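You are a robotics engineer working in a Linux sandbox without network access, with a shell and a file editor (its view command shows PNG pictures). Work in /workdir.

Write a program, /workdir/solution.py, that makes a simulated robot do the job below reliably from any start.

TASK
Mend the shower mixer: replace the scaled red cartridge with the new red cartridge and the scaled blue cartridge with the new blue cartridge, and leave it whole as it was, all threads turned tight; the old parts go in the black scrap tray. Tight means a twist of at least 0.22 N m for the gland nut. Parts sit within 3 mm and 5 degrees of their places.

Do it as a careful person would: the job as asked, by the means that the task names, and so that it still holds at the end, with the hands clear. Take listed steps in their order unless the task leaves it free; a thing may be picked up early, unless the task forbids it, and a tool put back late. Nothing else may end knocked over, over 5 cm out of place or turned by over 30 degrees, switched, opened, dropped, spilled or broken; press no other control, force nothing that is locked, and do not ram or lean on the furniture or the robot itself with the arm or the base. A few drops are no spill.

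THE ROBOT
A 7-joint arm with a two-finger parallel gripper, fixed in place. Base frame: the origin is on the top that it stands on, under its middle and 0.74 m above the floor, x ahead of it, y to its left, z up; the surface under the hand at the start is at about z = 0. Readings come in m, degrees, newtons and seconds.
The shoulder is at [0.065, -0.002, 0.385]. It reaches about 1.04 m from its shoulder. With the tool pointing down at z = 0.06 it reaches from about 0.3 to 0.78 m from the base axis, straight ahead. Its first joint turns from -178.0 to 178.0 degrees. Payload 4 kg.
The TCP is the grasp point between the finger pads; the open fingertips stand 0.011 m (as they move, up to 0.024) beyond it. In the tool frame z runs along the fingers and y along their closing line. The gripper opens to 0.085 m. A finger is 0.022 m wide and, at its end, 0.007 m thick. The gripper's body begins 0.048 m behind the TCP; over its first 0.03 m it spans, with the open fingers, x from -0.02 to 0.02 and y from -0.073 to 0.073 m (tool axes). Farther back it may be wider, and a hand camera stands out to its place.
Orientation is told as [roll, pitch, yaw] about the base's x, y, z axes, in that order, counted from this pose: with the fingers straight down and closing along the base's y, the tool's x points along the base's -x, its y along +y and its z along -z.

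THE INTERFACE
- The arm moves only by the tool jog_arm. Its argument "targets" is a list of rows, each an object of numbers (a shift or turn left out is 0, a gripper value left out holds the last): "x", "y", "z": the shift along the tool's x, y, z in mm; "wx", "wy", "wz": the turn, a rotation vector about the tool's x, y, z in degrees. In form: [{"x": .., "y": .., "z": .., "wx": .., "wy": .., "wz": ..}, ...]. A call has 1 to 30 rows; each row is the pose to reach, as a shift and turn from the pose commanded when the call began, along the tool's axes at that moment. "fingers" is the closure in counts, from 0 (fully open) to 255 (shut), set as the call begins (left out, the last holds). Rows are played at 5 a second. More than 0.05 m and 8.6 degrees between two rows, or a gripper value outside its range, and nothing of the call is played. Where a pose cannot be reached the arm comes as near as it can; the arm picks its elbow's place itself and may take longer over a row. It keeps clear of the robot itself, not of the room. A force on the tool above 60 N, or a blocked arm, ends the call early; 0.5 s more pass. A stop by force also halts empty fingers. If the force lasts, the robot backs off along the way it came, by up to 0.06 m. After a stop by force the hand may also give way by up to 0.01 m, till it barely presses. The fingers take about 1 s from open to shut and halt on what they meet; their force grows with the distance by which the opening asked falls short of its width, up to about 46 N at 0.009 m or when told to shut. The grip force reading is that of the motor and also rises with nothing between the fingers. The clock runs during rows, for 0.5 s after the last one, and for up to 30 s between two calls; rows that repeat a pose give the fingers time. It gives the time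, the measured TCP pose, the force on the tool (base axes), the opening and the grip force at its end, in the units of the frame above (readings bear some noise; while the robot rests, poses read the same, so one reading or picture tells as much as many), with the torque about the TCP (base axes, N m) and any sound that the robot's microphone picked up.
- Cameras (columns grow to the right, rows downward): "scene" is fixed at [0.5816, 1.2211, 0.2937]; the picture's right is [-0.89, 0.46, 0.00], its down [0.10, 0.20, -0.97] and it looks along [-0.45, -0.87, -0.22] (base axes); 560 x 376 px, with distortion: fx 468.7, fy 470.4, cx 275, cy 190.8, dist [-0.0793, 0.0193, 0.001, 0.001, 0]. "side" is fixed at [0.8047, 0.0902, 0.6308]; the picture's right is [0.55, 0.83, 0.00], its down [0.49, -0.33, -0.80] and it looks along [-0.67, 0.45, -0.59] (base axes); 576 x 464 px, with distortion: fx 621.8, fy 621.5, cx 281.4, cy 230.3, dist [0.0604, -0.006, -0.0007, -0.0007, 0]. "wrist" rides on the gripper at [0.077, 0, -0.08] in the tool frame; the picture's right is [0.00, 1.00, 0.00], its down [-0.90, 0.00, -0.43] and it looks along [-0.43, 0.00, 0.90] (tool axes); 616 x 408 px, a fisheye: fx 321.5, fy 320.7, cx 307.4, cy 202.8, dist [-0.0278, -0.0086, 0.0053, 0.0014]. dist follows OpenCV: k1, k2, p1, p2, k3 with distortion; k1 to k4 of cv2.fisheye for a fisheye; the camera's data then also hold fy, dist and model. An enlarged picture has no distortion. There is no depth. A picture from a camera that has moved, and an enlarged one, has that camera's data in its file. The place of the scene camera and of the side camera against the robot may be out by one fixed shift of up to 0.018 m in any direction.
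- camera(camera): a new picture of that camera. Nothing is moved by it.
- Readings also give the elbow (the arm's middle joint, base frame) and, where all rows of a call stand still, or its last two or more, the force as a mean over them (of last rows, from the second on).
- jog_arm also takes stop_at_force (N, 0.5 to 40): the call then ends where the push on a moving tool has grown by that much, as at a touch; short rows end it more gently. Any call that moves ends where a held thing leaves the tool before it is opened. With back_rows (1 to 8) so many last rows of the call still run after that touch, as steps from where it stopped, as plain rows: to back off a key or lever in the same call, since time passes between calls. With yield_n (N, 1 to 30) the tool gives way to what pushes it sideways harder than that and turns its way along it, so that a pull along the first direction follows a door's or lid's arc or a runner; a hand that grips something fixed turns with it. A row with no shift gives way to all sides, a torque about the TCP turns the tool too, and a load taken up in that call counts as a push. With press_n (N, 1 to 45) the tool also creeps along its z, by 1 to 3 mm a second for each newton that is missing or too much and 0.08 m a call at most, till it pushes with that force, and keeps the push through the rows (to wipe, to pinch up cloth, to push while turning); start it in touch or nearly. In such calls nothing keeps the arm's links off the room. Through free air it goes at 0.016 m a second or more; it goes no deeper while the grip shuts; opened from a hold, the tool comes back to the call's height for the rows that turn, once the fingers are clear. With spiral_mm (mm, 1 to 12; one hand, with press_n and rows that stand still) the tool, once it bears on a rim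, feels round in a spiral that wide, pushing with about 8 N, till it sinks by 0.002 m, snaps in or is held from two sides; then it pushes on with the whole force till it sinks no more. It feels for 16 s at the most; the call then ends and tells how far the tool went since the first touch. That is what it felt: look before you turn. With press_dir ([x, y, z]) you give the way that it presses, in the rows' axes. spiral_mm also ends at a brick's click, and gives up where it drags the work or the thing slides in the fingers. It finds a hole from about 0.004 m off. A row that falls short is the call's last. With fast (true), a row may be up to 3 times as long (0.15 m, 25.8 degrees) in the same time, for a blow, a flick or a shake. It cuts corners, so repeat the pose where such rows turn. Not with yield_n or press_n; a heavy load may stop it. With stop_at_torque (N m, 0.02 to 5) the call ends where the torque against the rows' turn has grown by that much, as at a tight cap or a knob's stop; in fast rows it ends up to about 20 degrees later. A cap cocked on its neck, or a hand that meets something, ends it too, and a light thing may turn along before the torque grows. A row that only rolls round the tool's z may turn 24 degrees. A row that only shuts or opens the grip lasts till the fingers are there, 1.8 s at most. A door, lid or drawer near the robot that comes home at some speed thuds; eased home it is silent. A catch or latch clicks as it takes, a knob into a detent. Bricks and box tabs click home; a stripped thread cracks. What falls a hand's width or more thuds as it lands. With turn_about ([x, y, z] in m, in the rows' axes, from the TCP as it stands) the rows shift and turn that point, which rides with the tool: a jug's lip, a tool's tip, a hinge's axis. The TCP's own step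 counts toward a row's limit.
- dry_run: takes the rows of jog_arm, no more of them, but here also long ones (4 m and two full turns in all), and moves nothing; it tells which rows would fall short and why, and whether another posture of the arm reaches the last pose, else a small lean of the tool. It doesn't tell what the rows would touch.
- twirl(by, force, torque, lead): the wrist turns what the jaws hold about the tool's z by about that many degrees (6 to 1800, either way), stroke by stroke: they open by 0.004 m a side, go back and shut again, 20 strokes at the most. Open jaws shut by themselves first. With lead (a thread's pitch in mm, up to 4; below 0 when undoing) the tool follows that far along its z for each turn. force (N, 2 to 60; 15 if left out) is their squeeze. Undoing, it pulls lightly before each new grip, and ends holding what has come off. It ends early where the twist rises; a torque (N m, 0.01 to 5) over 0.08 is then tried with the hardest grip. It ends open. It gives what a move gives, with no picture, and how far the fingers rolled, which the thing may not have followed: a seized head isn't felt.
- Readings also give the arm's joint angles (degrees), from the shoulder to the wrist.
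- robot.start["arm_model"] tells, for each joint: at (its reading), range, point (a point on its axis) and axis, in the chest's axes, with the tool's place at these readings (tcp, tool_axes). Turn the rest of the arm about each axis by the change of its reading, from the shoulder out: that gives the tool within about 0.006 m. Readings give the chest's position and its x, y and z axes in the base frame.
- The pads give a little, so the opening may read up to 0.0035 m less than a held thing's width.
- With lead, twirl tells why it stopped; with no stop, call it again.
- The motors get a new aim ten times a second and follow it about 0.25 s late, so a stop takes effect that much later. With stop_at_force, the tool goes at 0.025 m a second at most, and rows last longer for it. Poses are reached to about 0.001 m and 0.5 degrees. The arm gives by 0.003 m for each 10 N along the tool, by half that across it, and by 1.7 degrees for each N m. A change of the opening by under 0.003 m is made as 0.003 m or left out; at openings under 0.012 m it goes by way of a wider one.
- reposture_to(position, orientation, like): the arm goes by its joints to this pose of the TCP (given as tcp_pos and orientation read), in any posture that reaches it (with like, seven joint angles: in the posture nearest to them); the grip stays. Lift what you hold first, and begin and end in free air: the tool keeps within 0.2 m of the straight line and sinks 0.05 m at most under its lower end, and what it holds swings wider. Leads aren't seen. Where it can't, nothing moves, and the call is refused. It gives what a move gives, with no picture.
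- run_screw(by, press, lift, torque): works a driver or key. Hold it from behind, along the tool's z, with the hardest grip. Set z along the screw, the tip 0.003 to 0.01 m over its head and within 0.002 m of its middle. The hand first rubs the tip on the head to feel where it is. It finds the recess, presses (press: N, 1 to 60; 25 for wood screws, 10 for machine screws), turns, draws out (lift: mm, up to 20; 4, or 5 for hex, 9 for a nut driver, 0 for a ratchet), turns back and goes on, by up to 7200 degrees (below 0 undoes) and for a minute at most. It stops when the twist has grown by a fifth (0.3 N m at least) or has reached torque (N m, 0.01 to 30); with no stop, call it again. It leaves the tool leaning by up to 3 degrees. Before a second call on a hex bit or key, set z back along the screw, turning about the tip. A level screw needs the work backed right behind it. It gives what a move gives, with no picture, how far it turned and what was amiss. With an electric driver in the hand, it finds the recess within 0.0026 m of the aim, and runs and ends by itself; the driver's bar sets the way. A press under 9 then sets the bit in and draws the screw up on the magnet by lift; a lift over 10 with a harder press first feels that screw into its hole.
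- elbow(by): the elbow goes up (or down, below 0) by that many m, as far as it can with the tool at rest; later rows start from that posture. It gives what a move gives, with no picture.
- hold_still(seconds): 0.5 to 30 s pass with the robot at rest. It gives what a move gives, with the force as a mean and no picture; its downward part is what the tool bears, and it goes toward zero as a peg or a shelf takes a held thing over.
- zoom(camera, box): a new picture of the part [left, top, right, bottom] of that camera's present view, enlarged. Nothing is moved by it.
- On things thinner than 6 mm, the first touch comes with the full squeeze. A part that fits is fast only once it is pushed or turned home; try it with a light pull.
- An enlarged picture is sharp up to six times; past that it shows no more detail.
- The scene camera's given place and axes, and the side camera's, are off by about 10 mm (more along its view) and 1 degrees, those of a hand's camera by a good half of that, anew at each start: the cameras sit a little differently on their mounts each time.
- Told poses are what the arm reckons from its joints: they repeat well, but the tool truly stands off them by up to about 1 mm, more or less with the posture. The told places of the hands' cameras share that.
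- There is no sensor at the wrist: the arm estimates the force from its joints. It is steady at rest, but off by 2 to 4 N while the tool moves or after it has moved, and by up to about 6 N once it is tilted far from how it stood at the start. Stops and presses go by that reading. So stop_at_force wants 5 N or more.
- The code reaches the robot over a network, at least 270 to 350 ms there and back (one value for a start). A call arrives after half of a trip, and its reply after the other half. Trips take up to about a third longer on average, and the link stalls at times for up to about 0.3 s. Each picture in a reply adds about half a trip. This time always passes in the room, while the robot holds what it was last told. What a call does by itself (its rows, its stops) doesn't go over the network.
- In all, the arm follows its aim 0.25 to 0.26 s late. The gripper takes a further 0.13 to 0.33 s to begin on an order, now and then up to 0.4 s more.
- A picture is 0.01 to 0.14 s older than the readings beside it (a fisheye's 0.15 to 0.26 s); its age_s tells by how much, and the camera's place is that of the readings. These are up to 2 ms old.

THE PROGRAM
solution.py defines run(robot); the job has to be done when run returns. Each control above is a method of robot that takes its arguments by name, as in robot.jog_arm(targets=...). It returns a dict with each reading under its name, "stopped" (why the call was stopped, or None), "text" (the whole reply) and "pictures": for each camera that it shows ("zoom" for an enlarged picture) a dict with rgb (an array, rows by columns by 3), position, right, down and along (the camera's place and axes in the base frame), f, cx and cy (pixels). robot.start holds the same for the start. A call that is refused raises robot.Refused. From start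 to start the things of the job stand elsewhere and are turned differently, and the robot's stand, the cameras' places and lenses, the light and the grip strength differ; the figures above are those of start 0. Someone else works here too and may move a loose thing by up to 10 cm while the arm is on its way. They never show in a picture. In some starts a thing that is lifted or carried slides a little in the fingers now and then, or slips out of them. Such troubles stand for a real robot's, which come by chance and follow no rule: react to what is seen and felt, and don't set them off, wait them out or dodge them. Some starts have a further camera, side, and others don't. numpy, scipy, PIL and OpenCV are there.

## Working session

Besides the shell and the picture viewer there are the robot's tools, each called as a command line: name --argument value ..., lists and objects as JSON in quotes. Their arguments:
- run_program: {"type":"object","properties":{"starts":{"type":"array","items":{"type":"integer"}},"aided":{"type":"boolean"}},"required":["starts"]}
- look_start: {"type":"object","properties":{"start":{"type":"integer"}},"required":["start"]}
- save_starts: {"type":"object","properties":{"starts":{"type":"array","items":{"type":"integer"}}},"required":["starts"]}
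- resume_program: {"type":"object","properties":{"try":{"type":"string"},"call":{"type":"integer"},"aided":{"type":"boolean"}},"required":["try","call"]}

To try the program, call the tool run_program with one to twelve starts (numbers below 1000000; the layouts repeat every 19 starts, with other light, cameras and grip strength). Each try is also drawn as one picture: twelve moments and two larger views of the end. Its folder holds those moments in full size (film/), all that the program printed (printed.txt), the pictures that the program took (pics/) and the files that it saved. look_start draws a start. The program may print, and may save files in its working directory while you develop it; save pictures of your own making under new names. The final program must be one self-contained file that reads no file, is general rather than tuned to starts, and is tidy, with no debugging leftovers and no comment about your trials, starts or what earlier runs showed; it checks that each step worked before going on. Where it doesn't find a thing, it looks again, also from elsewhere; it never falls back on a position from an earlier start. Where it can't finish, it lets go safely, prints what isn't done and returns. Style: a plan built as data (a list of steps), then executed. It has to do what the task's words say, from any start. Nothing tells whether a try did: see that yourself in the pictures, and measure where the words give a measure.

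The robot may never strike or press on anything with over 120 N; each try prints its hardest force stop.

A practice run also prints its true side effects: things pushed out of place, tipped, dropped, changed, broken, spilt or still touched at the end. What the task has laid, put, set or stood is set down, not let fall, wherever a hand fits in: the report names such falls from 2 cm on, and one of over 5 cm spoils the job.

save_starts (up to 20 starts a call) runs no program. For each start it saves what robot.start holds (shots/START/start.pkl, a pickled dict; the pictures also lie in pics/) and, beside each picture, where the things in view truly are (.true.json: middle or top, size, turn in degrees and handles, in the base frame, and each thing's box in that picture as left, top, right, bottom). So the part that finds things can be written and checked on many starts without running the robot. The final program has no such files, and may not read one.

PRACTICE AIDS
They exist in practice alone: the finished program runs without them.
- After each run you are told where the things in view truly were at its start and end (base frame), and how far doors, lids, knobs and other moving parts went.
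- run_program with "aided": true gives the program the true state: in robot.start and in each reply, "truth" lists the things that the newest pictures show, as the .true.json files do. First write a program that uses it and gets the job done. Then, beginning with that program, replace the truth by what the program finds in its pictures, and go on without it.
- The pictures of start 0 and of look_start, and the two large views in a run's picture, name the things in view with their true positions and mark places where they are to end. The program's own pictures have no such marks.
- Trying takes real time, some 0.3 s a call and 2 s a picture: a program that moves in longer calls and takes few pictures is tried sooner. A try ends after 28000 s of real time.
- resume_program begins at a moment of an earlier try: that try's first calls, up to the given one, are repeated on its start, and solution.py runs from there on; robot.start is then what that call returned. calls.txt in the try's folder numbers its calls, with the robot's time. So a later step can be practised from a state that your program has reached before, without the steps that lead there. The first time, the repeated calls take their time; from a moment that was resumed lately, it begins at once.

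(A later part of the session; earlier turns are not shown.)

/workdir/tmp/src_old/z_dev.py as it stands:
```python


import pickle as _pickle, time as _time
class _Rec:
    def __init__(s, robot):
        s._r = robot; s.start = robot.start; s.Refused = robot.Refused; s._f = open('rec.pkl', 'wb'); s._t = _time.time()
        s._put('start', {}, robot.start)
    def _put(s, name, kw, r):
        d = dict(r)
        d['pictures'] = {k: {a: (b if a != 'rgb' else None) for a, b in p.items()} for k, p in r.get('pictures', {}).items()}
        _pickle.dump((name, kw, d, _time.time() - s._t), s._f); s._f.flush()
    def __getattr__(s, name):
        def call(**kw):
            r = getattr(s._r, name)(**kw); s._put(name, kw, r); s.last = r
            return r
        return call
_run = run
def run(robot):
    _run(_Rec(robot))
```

```bash
cd /workdir && cat src/e_scene.py src/f_grips.py
```

```text
# ---------------------------------------------------------------- what the camera has seen

CELL, CORNER, CELLS = 0.005, np.array([-0.35, -0.55]), (300, 340)
ON_A_TOP = np.array([0.01, 0.01, 0.0007, 0.1, 0.1, 6])


def cell_of(points):
    index = np.clip(((points[..., :2] - CORNER) / CELL).astype(int), 0, np.array(CELLS) - 1)
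    return index[..., 0], index[..., 1]


def chroma(rgb):
    return np.log((rgb[..., [0, 2]] + 4) / (rgb[..., [1]] + 4))


class Scene:
    """Where the things are and where the table is bare, from the wrist camera's pictures."""

    def __init__(self):
        self.mount = Mount()
        self.mixer, self.tray = Body(), Tray()
        self.parts = [Plate()]
        for side in SIDES:
            self.parts += [Handle(side), Nut(side), Cartridge("scaled", side), Cartridge("new", side)]
        for part in self.parts:
            part.fitted = not part.name.startswith("new")
        self.cells = level(CORNER + CELL * (np.indices(CELLS).reshape(2, -1).T + 0.5), 0)
        self.bare, self.wooden, self.paper, self.tall = (np.zeros(CELLS, bool) for _ in range(4))
        self.table_colour = None

    def named(self, name):
        return next(thing for thing in [self.mixer, self.tray] + self.parts if thing.name == name)

    def known(self, *but):
        return [thing for thing in [self.mixer, self.tray] + self.parts if thing.pose is not None and thing not in but]

    def in_front(self, thing):
        """The things that may hide a thing; those on the mixer count as the mixer's own."""
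        return [other for other in self.known(thing, self.tray) if not (thing is self.mixer and other.fitted)]

    def on_mixer(self, part):
        return part.seat if part.pose is None else inverse(self.mixer.pose) @ part.pose

    def shape_of(self, thing):
        if thing is not self.mixer:
            return thing.shape
        return Shape(*thing.shape.pieces, *[piece.moved(self.on_mixer(part))
                                            for part in self.parts if part.fitted for piece in part.shape.pieces])

    def put(self, thing, pose):
        if thing is self.mixer:
            for part in self.parts:
                if part.fitted:
                    part.pose = pose @ self.on_mixer(part)
        elif thing is self.tray:
            for part in self.parts:
                if part.scrapped:
                    part.pose = pose @ inverse(thing.pose) @ part.pose
        thing.pose = pose

    def forget(self, thing):
        if thing.pose is not None:
            thing.last_seen = thing.place
        if thing is not self.mixer:
            thing.pose, thing.fitted, thing.scrapped = None, False, False

    def refine(self, thing, pose, views, spread=ON_A_TOP, **options):
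        spread = spread * [1, 1, 1, 1, 1, bool(thing.symmetry) or pose[2, 2] < 0.9]
        middle = apply(pose, thing.shape.corners.mean(axis=0))
        return Fit(self.shape_of(thing), pose, shift(*middle), spread, views, self.in_front(thing), **options)

    def track(self, thing, view, span=0.012):
        """The best fit of a thing close to where it was."""
        turns = (0, -3, 3) if thing.symmetry or not thing.upright else (0,)
        pose = self.levelled(thing, thing.pose)
        guesses = [shift(*thing.place) @ turn(z=by) @ shift(*-thing.place) @ pose for by in turns]
        poses = search(self.shape_of(thing), guesses, span, view, self.in_front(thing), keep=2)
        return max((self.refine(thing, guess, [view]) for guess in poses + [pose]), key=lambda fit: fit.score)

    def settle(self, part, views):
        """The best fit of a part on the mixer, which leaves it a little play."""
        pose, others = part.pose, self.in_front(part)
        if part.symmetry == 60:
            turned = [pose @ turn(z=by) for by in range(-30, 30, 4)]
            pose = (search(part.shape, turned, 0.0005, views[0], others, keep=1) + [pose])[0]
        spread = np.array([0.0007, 0.0007, 0.0004, 0.1, 0.1, 2 * bool(part.symmetry)])
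        return Fit(part.shape, pose, part.pose, spread, views, others, reaches=(3, 2, 2))

    @staticmethod
    def in_hand(part, views):
        """The best fit of a held part, which may have slid and swung between the fingers."""
        hand, spread = views[0].hand, np.array([0.002, 0.0004, 0.002, 0.2, 1.0, 0.2 * bool(part.symmetry)])
        best = Fit(part.shape, part.pose, hand, spread, views[:1])
        guesses = [hand @ shift(z=z) @ turn(y=swing) @ inverse(hand) @ part.pose
                   for z in (0, 0.005, 0.01, 0.015) for swing in (0, -3, 3, -7, 7, -12, 12, -20, 20)]
        for pose in search(part.shape, guesses, 0.003, views[0], plane=hand @ turn(x=90), keep=4):
            fit = Fit(part.shape, pose, hand, spread * [1, 1, 1, 1, 2, 1], views[:1])
            if fit.score > 1.15 * best.score:
                best = fit
        return Fit(part.shape, best.pose, hand, spread, views, reaches=(3, 2, 2)) if len(views) > 1 else best

    @staticmethod
    def levelled(thing, pose):
        """The nearest pose in which the thing rests on a level top."""
        rest = min(thing.rests, key=lambda rest: abs(rest[2, 2] - pose[2, 2]))
        yaw = heading(pose[:3, 1]) - 90 if abs(rest[2, 2]) > 0.9 else heading(pose[:3, 2])
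        top = min((0, TRAY_FLOOR, BOARD_TOP), key=lambda z: abs(z + rest[2, 3] - pose[2, 3]))
        return standing(pose[0, 3], pose[1, 3], top, yaw) @ rest

    def patches(self, view, paint):
        if paint == PLAIN:
            mask = ndimage.binary_fill_holes(~self.table_like(cv2.GaussianBlur(view.rgb, (0, 0), 1)) & view.clear)
            mask = ndimage.binary_opening(mask, iterations=2)
        elif paint == DARK:
            grey, _, light = self.against_table(cv2.GaussianBlur(view.rgb, (0, 0), 1.5))
            mask = (light < 0.25) | ((light < 0.8) & (grey > 0.07))
            mask = ndimage.binary_opening(ndimage.binary_fill_holes(mask & view.clear), iterations=3)
        else:
            mask = view.tints[..., paint - 1] > {RED: 0.18, BLUE: 0.12, BRASS: 0.5}[paint]
        return view.blobs(mask)

    def sightings(self, thing, view, mark, z):
        """Places at a height where the view shows a patch like the mark that no known thing accounts for."""
        places = []
        for pixel, size in self.patches(view, mark[0]):
            place = view.ground(pixel, z)
            area = size * np.sum((place - view.eye) ** 2)
            if 0.2 < area / mark[2] < 2.5 and 0.2 < radius(place) < 1.0:
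                below = np.array([view.ground(pixel, z - 0.004)])
                if not any(other.shape.hides(other.pose, below, view.eye)[0] for other in self.in_front(thing)):
                    places.append(place)
        return places

    def guesses(self, thing, view):
        """Groups of poses that the coloured patches of a view suggest."""
        if thing.symmetry == 360:
            for marks in MIXER_MARKS if thing is self.mixer else [thing.marks]:
                reds, blues = (self.sightings(thing, view, mark, mark[1][2]) for mark in marks)
                x, y, _ = marks[1][1]
                for red, blue in ((red, blue) for red in reds for blue in blues):
                    if abs(np.linalg.norm(blue - red) / (2 * x) - 1) < 0.12:
                        yield [standing(*(red + blue)[:2] / 2, 0, heading(blue - red) + by) @ shift(y=-y)
                               for by in (0, -2, 2)]
            return
        for mark, rest in ((mark, rest) for mark in thing.marks for rest in thing.rests):
            point = apply(rest, mark[1])
            yaws = range(0, 360, 10) if abs(rest[2, 2]) < 0.9 else range(0, max(thing.symmetry, 1), 6)
            for place in self.sightings(thing, view, mark, point[2] + BOARD_TOP / 2):
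                for top in (0,) if thing is self.tray else (0, BOARD_TOP):
                    x, y, _ = view.ground(view.project(place), top + point[2])
                    yield [standing(x, y, top, yaw) @ shift(-point[0], -point[1]) @ rest for yaw in yaws]

    def discover(self, thing, views, together=True):
        """The best fit of a thing anywhere in the views, or None."""
        shape, others, fits = self.shape_of(thing), self.in_front(thing), []
        for view in views:
            for guesses in self.guesses(thing, view):
                for pose in search(shape, guesses, 0.015 if thing is self.tray else 0.007, view, others, keep=1):
                    fit = self.refine(thing, pose, [view])
                    if together and len(views) > 1 and fit.score > 0.3:
                        fit = self.refine(thing, fit.pose, views)
                    fits.append(fit)
        return max(fits, key=lambda fit: fit.score * min(1, fit.count / 100) ** 0.5, default=None)

    def calibrate(self, views):
        """Finds the camera's true seat on the hand from views of the mixer; gives the misfit in sigmas."""
        shape, rough, seen = self.shape_of(self.mixer), self.mixer.pose, []
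        slack = np.diag(np.array([0.0004] * 3 + [0.1] * 3) ** 2)
        for view in views:
            for pose in search(shape, [rough @ turn(z=by) for by in (0, -2, 2)], 0.02, view, keep=1):
                fit = Fit(shape, pose, pose, np.array([0.01] * 3 + [1, 1, 3]), [view], reaches=(8, 6, 4, 3, 2, 2))
                if fit.score > 0.4 and fit.count > 300:
                    scatter = np.linalg.inv(fit.certainty + 1e-6 * np.eye(6)) * 4 + slack
                    seen.append((view, inverse(view.pose) @ fit.pose, np.linalg.cholesky(np.linalg.inv(scatter)).T))
        if len(seen) < 3:
            return np.inf

        def mixer(p):
            return standing(rough[0, 3] + p[6], rough[1, 3] + p[7], p[8], heading(rough[:3, 0]) + p[9])

        def misfit(p):
            parts = [weight @ untwist(inverse(mixer(p)) @ view.told @ twist(p[:6]) @ pose) for view, pose, weight in seen]
            return np.r_[np.hstack(parts), p[:3] / 0.01, p[3:6] / 1.0, p[8] / 0.0005]

        best = least_squares(misfit, np.zeros(10), x_scale=[1e-3] * 3 + [0.3] * 3 + [1e-3] * 3 + [0.3], loss="soft_l1")
        self.mount.error = twist(best.x[:6])
        self.put(self.mixer, mixer(best.x))
        for view in views:
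            view.mask_hand()
        return float(np.sqrt(np.mean(best.fun ** 2)))

    def open_ground(self, view, cells):
        """The colours of the cells in a view, and which of them it shows."""
        pixels = view.project(cells)
        shown = view.shows(pixels)
        for thing in self.known():
            shown[shown] = ~thing.shape.hides(thing.pose, cells[shown], view.eye)
        pixels = np.clip(pixels.round().astype(int), 0, np.array(view.clear.shape[::-1]) - 1)
        return cv2.GaussianBlur(view.rgb, (0, 0), 1.5)[pixels[:, 1], pixels[:, 0]], shown

    def learn_table(self, views):
        """Takes the commonest colour round the mixer for the table's."""
        ring = self.cells[np.linalg.norm(self.cells - self.mixer.place, axis=1) < 0.15]
        colours = np.vstack([colours[shown] for colours, shown in (self.open_ground(view, ring) for view in views)])
        tints = chroma(colours)
        alike = np.linalg.norm(tints[::25, None] - tints, axis=2) < 0.03
        self.table_colour = np.median(colours[alike[alike.sum(axis=1).argmax()]], axis=0)

    def against_table(self, rgb):
        """How much less green, how much warmer and how many times brighter than the table a colour is."""
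        red, blue = np.moveaxis(chroma(rgb) - chroma(self.table_colour), -1, 0)
        return red + blue, red - blue, rgb[..., 1] / self.table_colour[1]

    def table_like(self, rgb):
        grey, warm, light = self.against_table(rgb)
        return (np.abs(grey) < 0.055) & (np.abs(warm) < 0.18) & (light > 0.3)

    def map_ground(self, view):
        colours, shown = self.open_ground(view, self.cells)
        grey, warm, light = (layer.reshape(CELLS) for layer in self.against_table(colours))
        shown = shown.reshape(CELLS)
        paper = shown & (grey > 0.06) & (grey < 0.25) & (warm > -0.05) & (warm < 0.3) & (light > 0.6)
        self.bare |= ndimage.binary_opening(shown & self.table_like(colours).reshape(CELLS), iterations=2)
        self.wooden |= ndimage.binary_opening(shown & (warm > 0.35), iterations=7)
        self.paper |= ndimage.binary_closing(ndimage.binary_opening(paper, iterations=2), iterations=8)
        self.tall = ndimage.binary_opening(self.paper & ~self.wooden & ~self.bare, iterations=3)

    def is_bare(self, view, part, pose):
        """Whether the view still shows bare table where a part is to stand; forgets the spot if not."""
        flat = apply(pose, part.shape.corners)[:, :2]
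        near = self.cells[np.linalg.norm(self.cells[:, :2] - flat.mean(axis=0), axis=1) < 0.14]
        hull = cv2.convexHull(flat.astype(np.float32))
        cells = near[[cv2.pointPolygonTest(hull, (x, y), True) > -0.015 for x, y, _ in near]]
        colours, shown = self.open_ground(view, cells)
        grey, warm, light = self.against_table(colours)
        taken = shown & ((np.abs(grey) > 0.15) | (np.abs(warm) > 0.35))
        if taken.sum() < 12:
            return True
        self.bare[cell_of(cells[taken])] = False
        return False

    def heights(self, *but):
        """The height of the known things over each cell."""
        tops = np.zeros(CELLS, np.float32)
        for thing in self.known(*but):
            for solid in thing.shape.solids:
                corners = apply(thing.pose, solid.corners)
                hull = cv2.convexHull(np.column_stack(cell_of(corners)[::-1]).astype(np.int32))
                drawn = cv2.drawContours(np.zeros_like(tops), [hull], 0, float(corners[:, 2].max()),
                                         1 if thing is self.tray else cv2.FILLED)
                tops = np.maximum(tops, drawn)
        return ndimage.grey_dilation(tops, 3)

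    def spots(self, part, rest=np.eye(4)):
        """Poses for a part on bare table, each with a cost; roomy ones close to the mixer cost least."""
        free = self.bare & ~ndimage.binary_fill_holes(self.heights(part) > 0)
        plate = self.named("cover plate")
        if isinstance(part, Handle) and plate.fitted:
            for _, berth in self.spots(plate)[:1]:
                free[cell_of(apply(berth, between(plate.shape.corners * [1, 1.6, 1])))] = False
        room = ndimage.distance_transform_edt(free) * CELL
        shelter = ndimage.distance_transform_edt(~self.tall) * CELL
        places = self.cells.reshape(*CELLS, 3)[::3, ::3].reshape(-1, 3)
        reach = np.linalg.norm(places[:, :2] - SHOULDER[:2], axis=1)
        places = places[(reach > 0.35) & (reach < 0.68)]
        middle = apply(rest, (part.shape.corners.min(axis=0) + part.shape.corners.max(axis=0)) / 2)
        beyond = max(np.ptp(apply(rest, part.shape.corners)[:, 0]) / 2 - 0.025, 0)
        found = []
        for yaw in range(0, 360, 15 if beyond or part.symmetry else 30):
            cells = cell_of(places[:, None] + np.linspace(-beyond, beyond, 5)[:, None] * direction(yaw))
            clearance, sheltered = room[cells].min(axis=1), shelter[cells].min(axis=1)
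            costs = (4 * np.linalg.norm(places - self.mixer.place, axis=1) + 30 * np.maximum(0.07 - clearance, 0)
                     + 15 * np.maximum(0.14 - sheltered, 0))
            ranked = [k for k in np.argsort(costs) if clearance[k] >= 0.04]
            found += [(costs[k], standing(*places[k], yaw) @ shift(-middle[0], -middle[1]) @ rest)
                      for k in ranked[:100:10] + ranked[100:400:30]]
        return sorted(found, key=lambda pair: pair[0])

    def tray_spots(self, part):
        """Upright poses for a part in the tray, away from what is in there."""
        taken = [other.place for other in self.parts if other.scrapped and other is not part]
        found = []
        for x, y in ((-0.025, 0), (0.025, 0), (0, -0.02), (0, 0.02)):
            place = apply(self.tray.pose, (x, y, TRAY_FLOOR))
            room = min((np.linalg.norm((place - other)[:2]) for other in taken), default=1)
            cost = abs(y) * 25 + 100 * max(0.045 - room, 0) - np.linalg.norm(place - SHOULDER)
            found += [(cost + 1, standing(*place, yaw)) for yaw in range(0, 360, 15)]
        return sorted(found, key=lambda pair: pair[0])

    def seats(self, part):
        """The poses in which a part may sit on the mixer."""
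        yaws = range(0, 360, 15) if isinstance(part, (Nut, Cartridge)) else [0]
        return [(0, self.mixer.pose @ part.seat @ turn(z=yaw)) for yaw in yaws]

    def in_tray(self, part):
        corners = apply(inverse(self.tray.pose) @ part.pose, part.shape.corners)
        return bool((np.abs(corners.mean(axis=0)[:2]) < [0.055, 0.045]).all() and corners[:, 2].min() < 0.012)


# ---------------------------------------------------------------- grips and places

CRUISE, LEAFLET_TOP = 0.145, 0.28
HAND_BLOCKS = [((-0.038, 0.038), (-0.042, 0.042), (-0.1, -0.06)), ((-0.065, 0.045), (-0.045, 0.045), (-0.16, -0.088)),
               ((0.04, 0.1), (-0.035, 0.035), (-0.17, -0.072)), ((-0.05, 0.05), (-0.05, 0.05), (-0.33, -0.15))]


def hand_cloud(opening):
    """Points all over the hand, in the tool frame."""
    bodies = finger_hulls(opening) + [np.array(list(itertools.product(*block))) for block in HAND_BLOCKS]
    return np.unique(np.vstack([between(body) for body in bodies]).round(4), axis=0)


class Planner:
    """Chooses how to take a part and where to put it, so that the arm reaches and the hand has room."""

    def __init__(self, scene, part):
        self.scene, self.part = scene, part
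        self.floor = np.maximum(scene.heights(part), BOARD_TOP * scene.wooden)
        self.margins = ndimage.grey_dilation(self.floor, 3)
        self.cloud = hand_cloud(part.opening) + [0, 0, finger_reach(part.width) - finger_reach(part.opening)]

    def grasps(self, resting):
        """Poses of the hand on the part where it rests, each with the part's pose in that hand."""
        part = self.part
        foot = lowest(resting, part.shape.corners)
        if resting[2, 2] > 0.9:
            sides = [(resting, heading(resting[:3, 0]) + facing) for facing in part.facings]
            leans, height, depth = range(-30, 31, 10), part.hold, 0
        else:
            spins = range(0, 360, part.symmetry or 30) if resting[2, 2] < -0.9 else [0]
            poses = [resting @ turn(z=spin) for spin in spins]
            sides = [(pose, heading(pose[:3, 1]) + facing) for pose in poses for facing in (-90, 90)]
            leans, height, depth = (-30, -15, 0, 15, 30, 45, 50, 55, 60), part.waist, 0.01
        for (pose, yaw), lean in itertools.product(sides, leans):
            hand = hand_pose(apply(pose, (0, 0, height)), yaw, lean) @ shift(z=-depth)
            tips = [(x, 0, finger_reach(part.width)) for x in (-0.012, 0.012)]
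            hand = raised(hand, max(0, foot + 0.0022 - lowest(hand, tips)))
            yield hand, inverse(hand) @ pose

    def cost(self, hand, pose):
        """What speaks against this pose of the hand with the part at that pose; infinite where it can't be."""
        lean = angle(hand[:3, 2], -UP)
        on_mixer = pose[2, 2] > 0.9 and pose[2, 3] > 0.03
        if abs(hand[2, 1]) > 0.1 or lean > (self.part.lean if on_mixer else 62) or not reachable(hand):
            return np.inf
        points = apply(hand, self.cloud)
        cells = cell_of(points)
        high = raised(hand, CRUISE - lowest(pose, self.part.shape.corners))
        if (points[:, 2] < self.floor[cells] + 0.0005).any() or not reachable(high):
            return np.inf
        stretch, bend, roll = posture(hand)
        by_leaflet = np.mean(self.scene.tall[cells] & (points[:, 2] < LEAFLET_TOP))
        cramped = not on_mixer and (points[:, 2] < self.margins[cells]).any()
        return (cramped + lean * (0.02 if hand[2, 0] >= 0 else 0.035) + 0.3 * (roll / 150) ** 2 + 20 * max(stretch - 0.69, 0)
                + 0.04 * max(28 - bend, 0) + (by_leaflet > 0) + 20 * by_leaflet)

    def stopovers(self):
        """Spots for a part that needs a new grip: upright ones, else ones from which it can be tipped further up."""
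        part, found = self.part, self.scene.spots(self.part)
        for before, rest in zip(part.rests, part.rests[1:]):
            if part.pose[2, 2] < rest[2, 2] + 0.5:
                for price, pose in self.scene.spots(part, rest)[:150]:
                    tipping = [self.cost(hand, hand @ grip) for hand, grip in self.grasps(pose)
                               if angle(grip[2, :3], -before[2, :3]) < 53]
                    found.append((price + min(tipping, default=np.inf) + 10 * (1 - rest[2, 2]), pose))
        return sorted(found, key=lambda pair: pair[0])

    @staticmethod
    def detour(start, end):
        return 0.003 * abs(posture(start)[2] - posture(end)[2]) + distance(start, at_height(end, start[2, 3]))

    def place(self, grip, targets, start, bound=np.inf):
        """The least cost of bringing the part to one of the targets in this grip, and the hand's pose for it."""
        best, back = (bound, None), inverse(grip)
        for price, pose in targets:
            if price >= best[0]:
                break
            cost = price + self.cost(pose @ back, pose)
            if cost < best[0]:
                best = min(best, (cost + self.detour(start, pose @ back), pose @ back), key=lambda pair: pair[0])
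        return best

    def take(self, targets, start, roll=None):
        """The best grasp that brings the part to one of the targets, if need be close to a roll; or None."""
        options = []
        for hand, grip in self.grasps(self.part.pose):
            wish = self.detour(start, hand) if roll is None else 0.01 * abs(posture(hand)[2] - roll)
            options.append((self.cost(hand, hand @ grip) + wish, hand, grip))
        bound, best = np.inf, None
        for cost, hand, grip in sorted(options, key=lambda option: option[0]):
            if cost < bound:
                rest, end = self.place(grip, targets, hand, bound - cost) if targets is not None else (0, hand)
                if end is not None:
                    bound, best = cost + rest, (hand, grip)
        return best
```

```bash
cd /workdir && cat src/g_job.py
```

```text
# ---------------------------------------------------------------- the job

ROLL_LIMIT, TIGHT = 150, 0.3
SURVEY = [(0.57, bearing, 22) for bearing in (80, 54, 27, 0)]
FARTHER = [(0.72, bearing, 35) for bearing in (85, 62, 38, 14, -10)] + [(0.42, bearing, 0) for bearing in (80, 50, 20, -10)]


def vantage(reach, bearing, lean):
    return hand_pose(around(reach, bearing, 0.36), bearing, lean)


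class Job:
    """The steps of the plan; each one looks before it acts and raises Trouble unless it has worked."""

    def __init__(self, robot):
        self.robot, self.arm, self.scene = robot, Arm(robot), Scene()
        self.held = self.grip = None
        self.overview, self.idle_twists = [], []

    # ------------------------------------------------------------ looking

    def look(self):
        if self.held:
            self.held.pose = self.arm.pose @ self.grip
        picture = self.robot.camera(camera="wrist")["pictures"]["wrist"]
        return View(picture, self.arm.pose, self.arm.gap, self.scene.mount)

    def look_closer(self, view, *things):
        """The view and, where they fill only a small part of it, an enlarged one of some things."""
        pixels = view.project(np.vstack([apply(thing.pose, thing.shape.corners) for thing in things]))
        size = np.array(view.clear.shape[::-1])
        low, high = np.clip(pixels.min(axis=0) - 20, 0, size), np.clip(pixels.max(axis=0) + 20, 0, size)
        if not 40 < (high - low).min() <= (high - low).max() < 0.75 * size.min():
            return [view]
        picture = self.robot.zoom(camera="wrist", box=[int(edge) for edge in (*low, *high)])["pictures"]["zoom"]
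        return [view, View(picture, view.hand, view.gap, self.scene.mount)]

    def spot(self, thing, view):
        """Takes a thing's pose from a view; tells whether the view shows it."""
        fit = None if thing.pose is None else self.scene.track(thing, view)
        if not (fit and fit.good):
            fit = self.scene.discover(thing, [view])
        if fit and fit.good:
            self.scene.put(thing, fit.pose)
        return bool(fit and fit.good)

    def hunt(self, thing):
        """Looks for a thing from high up, first near the place where it was."""
        self.scene.forget(thing)
        for pose in sorted((vantage(*place) for place in SURVEY + FARTHER),
                           key=lambda pose: np.linalg.norm((pose[:3, 3] - thing.last_seen)[:2])):
            self.travel(pose, None if self.held else FULL_OPENING)
            if self.spot(thing, self.look()):
                return
        raise Trouble(f"the {thing.name} is nowhere in sight")

    def locate(self, thing, view):
        """Takes a thing's pose from a view, else hunts for it; tells whether the view was enough."""
        carrier = self.scene.mixer if thing.fitted else thing
        if not self.spot(carrier, view):
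            self.hunt(carrier)
            return False
        if thing.fitted:
            fit = self.scene.settle(thing, [view])
            if not fit.good:
                raise Trouble(f"the {thing.name} does not show on the mixer")
            thing.pose = fit.pose
        return True

    def check_grip(self, views):
        """Takes from the views how the held part sits in the fingers now."""
        fit = self.scene.in_hand(self.held, views)
        if fit.good:
            self.held.pose, self.grip = fit.pose, inverse(views[0].hand) @ fit.pose

    # ------------------------------------------------------------ moving

    def aloft(self, hand):
        """The hand's pose, raised so that neither it nor its load can touch the things on the table."""
        low = lowest(hand, hand_cloud(0.04))
        if self.held:
            low = min(low, lowest(hand @ self.grip, self.held.shape.corners))
        return raised(hand, max(0, CRUISE - low))

    def travel(self, goal, opening=None):
        start, end = self.aloft(self.arm.aim), goal
        while end[2, 3] < start[2, 3] - 0.05 and reachable(raised(end, 0.03)):
            end = raised(end, 0.03)
        self.arm.move(start, end, goal, opening=opening)
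        self.arm.raise_elbow()

    def approach(self, choose, observe, offset=np.eye(4), opening=None):
        """Hovers over the hand's pose that is chosen, until a look from there leaves the choice as it is."""
        seen_from = None
        for _ in range(7):
            hand, grip = choose()
            hover = self.aloft(hand)
            lookout = at_height(hover @ offset, hover[2, 3])
            if seen_from is not None and distance(seen_from, lookout) < 0.015 and angle(seen_from[:3, 0], hand[:3, 0]) < 40:
                self.arm.move(hover)
                self.arm.home_in(hover)
                return hand, grip
            self.travel(lookout, opening)
            seen_from = self.arm.aim if observe(self.look(), hand @ grip) else None
        raise Trouble("the scene keeps changing")

    def close_on(self, part):
        self.arm.grip(0)
        if not part.width - 0.004 < self.arm.gap < part.width + 0.008:
            raise Trouble(f"the fingers missed the {part.name}")

    def let_go(self):
        part, self.held = self.held, None
        self.arm.grip(min(self.arm.gap + 0.02, FULL_OPENING))
        self.arm.move(self.aloft(self.arm.aim))
        self.arm.grip(FULL_OPENING)

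    def grasp(self, part, targets, roll=None):
        """Closes the fingers on a part in a way that suits one of the targets, else a stopover."""
        def choose():
            planner = Planner(self.scene, part)
            choice = planner.take(targets(), self.arm.aim, roll) or planner.take(planner.stopovers(), self.arm.aim, roll)
            if not choice:
                raise Trouble(f"there is no way to take the {part.name}")
            return choice

        if part.pose is None:
            self.hunt(part)
        hand, grip = self.approach(choose, lambda view, _: self.locate(part, view), opening=part.opening)
        if self.arm.feel(hand[2, 3], gentle=0.004) and self.arm.pose[2, 3] > hand[2, 3] + 0.002:
            raise Trouble(f"something is in the way of the {part.name}")
        x, _, z = (inverse(self.arm.pose) @ hand)[:3, 3]
        self.close_on(part)
        self.grip = shift(x, 0, z) @ grip

    def pick_up(self, part, targets):
        threaded = isinstance(part, Nut) and part.fitted
        self.grasp(part, targets, -ROLL_LIMIT if threaded else None)
        if threaded:
            self.work_loose(part)
        start, seated = self.arm.aim[2, 3], part.fitted
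        self.held, part.fitted, part.scrapped = part, False, False
        top = self.aloft(self.arm.aim)[2, 3] if seated else start + 0.02
        if self.arm.feel(top, force=40 if seated and isinstance(part, Handle) else 15):
            if self.arm.gap > part.width - 0.004:
                self.arm.feel(start)
                self.held, part.fitted = None, seated
            raise Trouble(f"the {part.name} did not come along")

    def bring(self, part, targets):
        """Gets a part into the hand in a grip that suits one of the targets."""
        for _ in range(4):
            if self.held is not part:
                self.pick_up(part, targets)
            if Planner(self.scene, part).place(self.grip, targets(), self.arm.aim)[1] is not None:
                return
            self.set_aside()
        raise Trouble(f"no grip on the {part.name} suits its place")

    def carry(self, targets, observe, offset=np.eye(4)):
        """Hovers with the held part over one of the targets; gives the hand's pose that puts it there."""
        def choose():
            hand = Planner(self.scene, self.held).place(self.grip, targets(), self.arm.aim)[1]
            if hand is None:
                raise Trouble(f"the {self.held.name} can't be put down in this grip")
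            return hand, self.grip

        return self.approach(choose, observe, offset)[0]

    def set_down(self, targets, into=None):
        """Stands the held part on the table or into the tray, and sees that it is there."""
        part = self.held

        def observe(view, pose):
            self.check_grip([view])
            return self.locate(into, view) if into else self.scene.is_bare(view, part, pose)

        hand = self.carry(targets, observe)
        self.arm.feel(hand[2, 3] - 0.003, gentle=0.008)
        if self.arm.gap < part.width - 0.004:
            raise Trouble(f"the {part.name} slipped")
        if self.arm.pose[2, 3] > hand[2, 3] + 0.007:
            self.scene.bare[cell_of((hand @ self.grip)[:3, 3])] = False
            raise Trouble(f"something is under the {part.name}")
        part.pose = self.scene.levelled(part, self.arm.pose @ self.grip)
        self.let_go()
        self.locate(part, self.look())

    def set_aside(self):
        self.set_down(lambda: Planner(self.scene, self.held).stopovers())

    def insert(self, part):
        """Lowers the held part onto its seat, as far as it goes by itself."""
        def observe(view, _):
            if not self.locate(self.scene.mixer, view):
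                return False
            self.check_grip(self.look_closer(view, part))
            return True

        offset = shift(y=0.07) if isinstance(part, Plate) else shift(x=-0.03)
        hand = self.carry(lambda: self.scene.seats(part), observe, offset)
        if self.arm.feel(hand[2, 3] + part.entry + 0.004):
            raise Trouble(f"the {part.name} met something above its seat")
        self.arm.home_in(raised(hand, part.entry + 0.004))
        for tries_left in (2, 1, 0):
            self.arm.feel(hand[2, 3] + part.stop - 0.003, step=0.003, gentle=0.012)
            if self.arm.gap < part.width - 0.004:
                raise Trouble(f"the {part.name} slipped")
            if self.arm.pose[2, 3] < hand[2, 3] + part.stop + 0.0025:
                return hand
            if tries_left:
                self.arm.play([self.arm.aim] * 2, press_n=8, spiral_mm=2, press_dir=list(-self.arm.aim[2, :3]))
        raise Trouble(f"the {part.name} does not go on")

    def press_home(self, part, hand):
        """Pushes a handle down in small steps until it snaps onto its stem."""
        self.arm.heard = ""
        while "snap" not in self.arm.heard and self.arm.push < 45 and self.arm.aim[2, 3] > hand[2, 3] - 0.022:
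            self.arm.play([raised(self.arm.aim, -0.0025)])
        snapped = "snap" in self.arm.heard or self.arm.pose[2, 3] < hand[2, 3] + 0.0015
        self.arm.play([at_height(self.arm.aim, self.arm.pose[2, 3])])
        if not snapped:
            raise Trouble(f"the {part.name} did not snap on")

    def stroke(self, nut, degrees, torque):
        """Turns the gripped nut clockwise by up to so much, with a new grip where the wrist has run out.

        Tells whether the twist has stopped it."""
        sense = np.sign(degrees)
        room = ROLL_LIMIT + sense * polar(self.arm.aim)[3]
        if room < 20:
            back = 60 * ((2 * ROLL_LIMIT + 10 - room) // 60)
            self.arm.grip(nut.width + 0.017)
            if self.arm.roll(-sense * back, step=22):
                raise Trouble(self.arm.reply["stopped"])
            self.close_on(nut)
            room += back
        self.idle_twists.append(self.arm.twist)
        before = polar(self.arm.aim)[3]
        lead = PITCH if sense < 0 or nut.pose[2, 3] > nut.seat[2, 3] - 0.0005 else 0
        stopped = self.arm.roll(sense * min(abs(degrees), room), lead, 10 if sense > 0 and nut.wound > 700 else 15,
                                stop_at_torque=torque)
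        nut.wound += before - polar(self.arm.aim)[3]
        nut.pose = self.arm.aim @ self.grip
        if not stopped:
            self.idle_twists.append(self.arm.twist)
        return stopped

    def work_loose(self, nut):
        """Unscrews the gripped nut until a light pull lifts it."""
        for _ in range(12):
            if nut.wound > 1:
                self.stroke(nut, -nut.wound, 0.7)
                continue
            start = self.arm.aim[2, 3]
            if not self.arm.feel(start + 0.006, step=0.002):
                return
            self.arm.play([at_height(self.arm.aim, start)])
            nut.wound = 180
        raise Trouble(f"the {nut.name} does not come off")

    def pull_tight(self):
        """Turns on in small steps; tells whether the twist then shows the nut to be tight."""
        idle, twists = np.median(self.idle_twists), []
        for _ in range(10):
            self.arm.roll(1.5)
            twists.append(self.arm.twist - idle)
            if len(twists) > 1 and min(twists[-2:]) >= TIGHT:
                return True
        return np.mean(twists[-5:]) >= 0.8 * TIGHT

    def recover(self):
        """Takes stock after a mishap and gets the hand clear of the work."""
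        self.arm.read(self.robot.hold_still(seconds=0.5))
        part = self.held
        slipped = part is not None and self.arm.gap < part.width - 0.004
        if slipped:
            part.pose, self.held = self.arm.pose @ self.grip, None
            self.scene.forget(part)
        if not self.held and self.arm.gap > 0.005 and self.arm.reply["grasp_force"] > 10:
            self.arm.grip(min(self.arm.gap + 0.017, FULL_OPENING))
        top = self.aloft(self.arm.aim)[2, 3]
        if top > self.arm.aim[2, 3] + 0.002:
            self.arm.feel(top, force=15)

    # ------------------------------------------------------------ the steps

    def survey(self, mixer):
        """Finds the mixer, learns from it how the camera sits, and maps the table."""
        self.arm.move(at_height(self.arm.aim, 0.38), opening=FULL_OPENING)
        self.overview = []
        for place in SURVEY if azimuth(self.arm.aim[:3, 3]) > 40 else SURVEY[::-1]:
            self.travel(vantage(*place))
            self.overview.append(self.look())
        fit = self.scene.discover(mixer, self.overview, together=False)
        if fit and fit.good:
            self.scene.put(mixer, fit.pose)
        else:
            self.hunt(mixer)
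        for roll in (-110, 0, 110):
            self.travel(hand_pose(mixer.place + 0.17 * UP, azimuth(mixer.place) + roll))
            self.overview.append(self.look())
        self.scene.calibrate(self.overview)
        if self.scene.calibrate(self.overview) > 1.5:
            raise Trouble("the views of the mixer do not agree")
        self.scene.learn_table(self.overview)

    def find(self, thing):
        fit = self.scene.discover(thing, self.overview)
        if fit and fit.good:
            self.scene.put(thing, fit.pose)
        else:
            self.hunt(thing)

    def map_table(self, _):
        for view in self.overview:
            self.scene.map_ground(view)

    def remove(self, part):
        """Takes a part off the mixer and stands it on the table."""
        def targets():
            return self.scene.spots(part)

        if part.fitted or part.pose is None or self.held is part:
            self.bring(part, targets)
            self.set_down(targets)

    def scrap(self, part):
        def targets():
            return self.scene.tray_spots(part)

        self.bring(part, targets)
        self.set_down(targets, self.scene.tray)
        part.scrapped = self.scene.in_tray(part)
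        if not part.scrapped:
            raise Trouble(f"the {part.name} is not in the tray")

    def fit(self, part):
        if not part.fitted:
            self.bring(part, lambda: self.scene.seats(part))
            hand = self.insert(part)
            if isinstance(part, Handle):
                self.press_home(part, hand)
            if isinstance(part, Nut):
                hand, part.wound = raised(hand, part.stop), 0
            part.pose, part.fitted = hand @ self.grip, True
            self.let_go()
        self.locate(part, self.look())

    def tighten(self, nut):
        self.grasp(nut, lambda: None, ROLL_LIMIT)
        self.idle_twists = [self.arm.twist]
        while not (self.stroke(nut, 360, TIGHT) and self.pull_tight()):
            if nut.wound > 2200:
                raise Trouble(f"the {nut.name} does not come tight")
        self.let_go()
        self.locate(nut, self.look())

    def inspect(self, mixer):
        self.travel(hand_pose(mixer.place + 0.17 * UP, azimuth(mixer.place)), FULL_OPENING)
        view = self.look()
        for part in self.scene.parts:
            if isinstance(part, (Handle, Plate)):
                self.locate(part, view)

    def attempt(self, action, name):
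        """Does a step, with a few new tries after a mishap; tells whether it is done."""
        for _ in range(5):
            try:
                getattr(self, action)(self.scene.named(name))
                return True
            except (Trouble, self.robot.Refused) as trouble:
                print(f"{action} {name}: {trouble}")
            with contextlib.suppress(Trouble, self.robot.Refused):
                self.recover()
        return False

    def withdraw(self):
        """Puts down what is in the hand and takes the hand up and away."""
        for _ in range(3):
            with contextlib.suppress(Trouble, self.robot.Refused):
                self.recover()
                if self.held:
                    self.set_aside()
                self.travel(vantage(0.5, np.clip(azimuth(self.arm.aim[:3, 3]), 0, 80), 0), FULL_OPENING)
                return


PLAN = [
    ("survey", "mixer"),
    ("find", "scrap tray"),
    ("find", "new red cartridge"),
    ("find", "new blue cartridge"),
    ("map_table", "mixer"),
    ("remove", "red handle"),
    ("remove", "blue handle"),
    ("remove", "cover plate"),
    ("remove", "red gland nut"),
    ("scrap", "scaled red cartridge"),
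    ("fit", "new red cartridge"),
    ("fit", "red gland nut"),
    ("tighten", "red gland nut"),
    ("remove", "blue gland nut"),
    ("scrap", "scaled blue cartridge"),
    ("fit", "new blue cartridge"),
    ("fit", "blue gland nut"),
    ("tighten", "blue gland nut"),
    ("fit", "cover plate"),
    ("fit", "red handle"),
    ("fit", "blue handle"),
    ("inspect", "mixer"),
]


def run(robot):
    job = Job(robot)
    left = list(PLAN)
    while left and job.attempt(*left[0]):
        left.pop(0)
    job.withdraw()
    print("Not done: " + "; ".join(" ".join(step) for step in left) if left else "The mixer is mended.")
```

```bash
cd /workdir && cat src/z_dev.py dev.py rec.py mont.py; ls runs | tail -20; ls runs/011_start0; cat runs/011_start0/printed.txt | tail -20; cat runs/011_start3/printed.txt | tail; cat runs/011_start4/printed.txt | tail; nproc; free -g
```

```text
import pickle as _pickle, time as _time, traceback as _tb
_S = {}
def _P(*a):
    with open('log.txt', 'a') as f: print(*a, file=f)
def _mm(v, n=1): return np.round(np.asarray(v) * 1000, n).tolist()
def _fmt(p): return f"{_mm(p[:3,3])} y{heading(p[:3,0] if abs(p[2,2])>.9 else p[:3,2]):.1f} t{angle(p[:3,2],UP):.1f}"
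class _Rec:
    def __init__(s, robot):
        s._r = robot; s.start = robot.start; s.Refused = robot.Refused; s._f = open('rec.pkl', 'wb'); s._t = _time.time(); s.n = 0; s.t = 0; s.truth = []
        s._put('start', {}, robot.start)
    def _put(s, name, kw, r):
        d = dict(r); d.pop('arm_model', None)
        d['pictures'] = {k: {a: (b if a != 'rgb' else None) for a, b in p.items()} for k, p in r.get('pictures', {}).items()}
        _pickle.dump((name, kw, d, _time.time() - s._t), s._f); s._f.flush()
        s.t = r.get('t', s.t)
        if name == 'camera': s.truth = r.get('truth', [])
        if r.get('heard'): _P('    heard', r['heard'])
    def __getattr__(s, name):
        def call(**kw):
            r = getattr(s._r, name)(**kw); s.n += 1; s._put(name, kw, r); s.last = r
            return r
        return call
def _wrap(cls, name, after):
    f = cls.__dict__[name]; static = isinstance(f, staticmethod); f = f.__func__ if static else f
    def g(*a, **k):
        t0 = _time.process_time(); before = None
        for x in a[:2]:
            if isinstance(x, Thing) and x.pose is not None: before = x.pose.copy()
        r = f(*a, **k); after(a, k, r, before, _time.process_time() - t0); return r
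    setattr(cls, name, staticmethod(g) if static else g)
def _truth(thing, pose):
    key = {'mixer': 'shower', 'scrap tray': 'tray'}.get(thing.name, thing.name.replace(' handle', ' topped').replace('red gland', 'gland').replace('blue gland', 'gland'))
    mid = apply(pose, (0, 0, .004 if 'tray' in key else thing.shape.corners[:, 2].max() / 2))
    d = [mid - np.array(t.get('centre', t.get('top'))) for t in _S['r'].truth if key in t['name']]
    return 'err ' + str(_mm(min(d, key=np.linalg.norm))) if d else ''
def _fit(tag):
    def after(a, k, r, before, dt):
        thing = [x for x in a[:2] if isinstance(x, Thing)][0]
        if r is None: return _P(f"    {tag} {thing.name}: none cpu{dt:.0f}")
        d = '' if before is None else f"d{_mm((r.pose - before)[:3, 3])} r{np.round(rotvec(r.pose @ inverse(before)), 1).tolist()}"
        _P(f"    {tag} #{_S['r'].n} {thing.name}: s{r.score:.2f} n{r.count} {_fmt(r.pose)} {d} {_truth(thing, r.pose)} cpu{dt:.0f}")
    return after
for _n in ('track', 'discover', 'settle', 'in_hand'): _wrap(Scene, _n, _fit(_n))
def _arm(tag):
    def after(a, k, r, before, dt):
        s = a[0]; q = s.reply
        _P(f"  {tag} #{_S['r'].n} {np.round(a[1:], 4).tolist() if tag != 'home_in' else _mm((s.pose - a[1])[:3, 3])} -> {r} p{_mm(s.pose[:3,3])} az{s.aim[2,3]*1000:.1f} roll{polar(s.pose)[3]:.0f} lean{angle(s.pose[:3,2],-UP):.1f} F{q['force']} Tz{s.twist} gap{s.gap} q{[round(s.joints[i]) for i in (2,5,6)]}")
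    return after
for _n in ('feel', 'roll', 'home_in'): _wrap(Arm, _n, _arm(_n))
_wrap(Arm, 'play', lambda a, k, r, b, dt: _P('  SPIRAL', a[0].reply['text'][:420].replace('\n', ' ')) if 'press_n' in k else _P('  STOP', a[0].reply['stopped']) if r and 'fast' in k else None)
_wrap(Scene, 'calibrate', lambda a, k, r, b, dt: _P('    calibrate', r, np.round(untwist(a[0].mount.error) * [1e3, 1e3, 1e3, 1, 1, 1], 2).tolist(), _fmt(a[0].mixer.pose)))
_wrap(Scene, 'is_bare', lambda a, k, r, b, dt: _P('    bare', r, _fmt(a[3])))
_wrap(Job, 'look', lambda a, k, r, b, dt: _P(f"  look #{_S['r'].n} t{_S['r'].t} p{_mm(r.hand[:3,3],0)} roll{polar(r.hand)[3]:.0f} lean{angle(r.hand[:3,2],-UP):.0f} cam{_mm((inverse(r.hand) @ r.told)[:3,3])}"))
_wrap(Job, 'press_home', lambda a, k, r, b, dt: _P('  pressed', _mm(a[0].arm.pose[2, 3] - a[2][2, 3])))
_attempt, _recover = Job.attempt, Job.recover
def _state(job):
    s = job.scene
    return dict(mount=s.mount.error, maps={k: getattr(s, k) for k in ('bare', 'wooden', 'paper', 'tall', 'table_colour')}, held=job.held and job.held.name, grip=job.grip, aim=job.arm.aim, n=_S['r'].n,
                things={t.name: {k: v for k, v in t.__dict__.items() if k in ('pose', 'fitted', 'scrapped', 'wound', 'last_seen')} for t in [s.mixer, s.tray] + s.parts})
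def _attempt2(job, action, name):
    _P(f"== {action} {name} #{_S['r'].n} t{_S['r'].t} real{_time.time() - _S['r']._t:.0f}")
    _S.setdefault('states', []).append((action, name, copy.deepcopy(_state(job))))
    import gzip
    with gzip.open('states.pkl.gz', 'wb') as f: _pickle.dump(_S['states'], f)
    return _attempt(job, action, name)
Job.attempt = _attempt2
def print(*a, _p=print, **k):
    if 'file' not in k: _p('!!', *a, file=open('log.txt', 'a'))
    _p(*a, **k)
_run = run
def run(robot):
    _S.clear(); _S['r'] = _Rec(robot)
    try: _run(_S['r'])
    except Exception: _P(_tb.format_exc()); raise
    _P('END', _S['r'].t, round(_time.time() - _S['r']._t))
import numpy as np,time,glob,sys
exec(''.join(open(f).read() for f in sorted(glob.glob('src/[a-h]_*.py'))),globals())
import rec; np.set_printoptions(suppress=True,linewidth=160)
def views(run,mount):
    R=rec.load(run); a=Arm.__new__(Arm); out=[]; truth=[]
    for n,kw,r,t in R:
        if 'tcp_pos' in r: a.read(r)
        for c,p in r['pictures'].items():
            if c in('wrist','zoom'):
                rec.fill(r); v=View(p,a.pose.copy(),a.gap,mount); v.file=p['file']
                if c=='wrist': truth=r.get('truth',[])
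                v.truth=truth; v.zoom=c=='zoom'; out.append(v)
    return out
def draw(v,items,scale=2,fits=()):
    im=cv2.resize(v.rgb[:,:,::-1].astype(np.uint8),None,fx=scale,fy=scale,interpolation=cv2.INTER_CUBIC)
    cs,_=cv2.findContours(v.clear.astype(np.uint8),cv2.RETR_LIST,cv2.CHAIN_APPROX_NONE)
    cv2.drawContours(im,[(c*scale).astype(np.int32) for c in cs],-1,(255,0,255),1)
    for t in items:
        o=Outline(v,t.shape,t.pose,t.pose,[x for x in items if x is not t and not isinstance(x,Tray)])
        if len(o)==0: continue
        m,s=o.match(2)
        for p,mm,ss in zip(o.pixels,m,s):
            q=(p+.5)*scale-.5
            cv2.circle(im,(int(q[0]*16),int(q[1]*16)),12,(0,255,0) if ss>.5 and abs(mm)<1 else (0,255,255) if ss>.5 else (0,0,255),-1,cv2.LINE_AA,4)
    return im
def groundmap(sc):
    im=np.zeros(CELLS+(3,),np.uint8); im[sc.paper]=(160,160,160); im[sc.wooden]=(40,60,90); im[sc.bare]=(60,160,60); im[sc.tall]=(255,255,255)
    for t in sc.known():
        for s in t.shape.solids:
            i,j=cell_of(apply(t.pose,s.corners)); cv2.fillConvexPoly(im,cv2.convexHull(np.c_[j,i].astype(np.int32)),(0,140,255))
    return im[::-1,::-1].copy()
def tr(truth,name):
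    for t in truth:
        if name in t['name']: return t
def fmt(p): return f"{np.round(p[:3,3]*1000,1)} yaw {heading(p[:3,0] if p[2,2]>.9 else p[:3,2]):.1f} tilt {angle(p[:3,2],UP):.1f}"
import pickle,glob,os,cv2,numpy as np
def load(d):
    out=[]
    with open(d+'/rec.pkl','rb') as f:
        while True:
            try: out.append(pickle.load(f))
            except EOFError: break
    files=sorted(glob.glob(d+'/pics/*.png'),key=lambda f:int(os.path.basename(f).split('_')[0]))
    need=sum(len(r[2]['pictures']) for r in out[1:])
    rest=[f for f in files if not os.path.basename(f).startswith('000_')]
    rest=rest[len(rest)-need:]; i=0
    for k,(n,kw,r,t) in enumerate(out):
        for c,p in r['pictures'].items():
            if k==0: p['file']=d+f'/pics/000_{c}.png'
            else: p['file']=rest[i]; i+=1
    return out
def fill(r):
    for p in r['pictures'].values():
        if p['rgb'] is None and os.path.exists(p['file']): p['rgb']=cv2.imread(p['file'])[:,:,::-1].copy()
    return r
import sys,cv2,numpy as np,os
def mont(files,out,cols=3,w=616):
    ims=[]
    for f in files:
        im=cv2.imread(f); s=w/im.shape[1]; im=cv2.resize(im,None,fx=s,fy=s,interpolation=cv2.INTER_AREA if s<1 else cv2.INTER_CUBIC)
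        im=im[:,:w]; im=np.pad(im,((0,0),(0,w-im.shape[1]),(0,0)))
        cv2.putText(im,os.path.basename(f)[:-4],(5,16),0,0.5,(0,255,255),1); ims.append(im)
    rows=[]
    for i in range(0,len(ims),cols):
        r=ims[i:i+cols]; h=max(x.shape[0] for x in r)
        r=[np.pad(x,((0,h-x.shape[0]),(0,0),(0,0))) for x in r]
        while len(r)<min(cols,len(ims)): r.append(np.zeros((h,w,3),np.uint8))
        rows.append(np.hstack(r))
    cv2.imwrite(out,np.vstack(rows))
if __name__=='__main__':
    mont(sys.argv[3:],'tmp/m.png',int(sys.argv[1]),int(sys.argv[2]))
002_start0
004_start0
005_start0
006_start0
007_start0
008_start0
008_start1
008_start2
008_start3
008_start4
008_start8
009_start12
010_start15
010_start17
010_start7
010_start9
011_start0
011_start14
011_start3
011_start4
calls.txt
film
film.png
log.txt
pics
printed.txt
rec.pkl
solution.py
states.pkl.gz
remove cover plate: stopped in row 5: the held thing left the tool; the commanded pose is now the measured one
remove cover plate: there is no way to take the cover plate
remove blue gland nut: the blue gland nut can't be put down in this grip
remove blue gland nut: the blue gland nut can't be put down in this grip
remove blue gland nut: the blue gland nut can't be put down in this grip
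remove blue gland nut: the blue gland nut can't be put down in this grip
remove blue gland nut: the blue gland nut can't be put down in this grip
Not done: remove blue gland nut; scrap scaled blue cartridge; fit new blue cartridge; fit blue gland nut; tighten blue gland nut; fit cover plate; fit red handle; fit blue handle; inspect mixer
remove cover plate: the cover plate can't be put down in this grip
remove cover plate: the cover plate can't be put down in this grip
remove cover plate: the cover plate can't be put down in this grip
remove cover plate: the cover plate can't be put down in this grip
remove cover plate: the cover plate can't be put down in this grip
Not done: remove cover plate; remove red gland nut; scrap scaled red cartridge; fit new red cartridge; fit red gland nut; tighten red gland nut; remove blue gland nut; scrap scaled blue cartridge; fit new blue cartridge; fit blue gland nut; tighten blue gland nut; fit cover plate; fit red handle; fit blue handle; inspect mixer
remove blue handle: the blue handle can't be put down in this grip
remove blue handle: the blue handle can't be put down in this grip
remove blue handle: the blue handle can't be put down in this grip
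remove blue handle: the blue handle can't be put down in this grip
remove blue handle: the blue handle can't be put down in this grip
Not done: remove blue handle; remove cover plate; remove red gland nut; scrap scaled red cartridge; fit new red cartridge; fit red gland nut; tighten red gland nut; remove blue gland nut; scrap scaled blue cartridge; fit new blue cartridge; fit blue gland nut; tighten blue gland nut; fit cover plate; fit red handle; fit blue handle; inspect mixer
2
               total        used        free      shared  buff/cache   available
Mem:               3           0           3           0           0           3
Swap:              0           0           0
```

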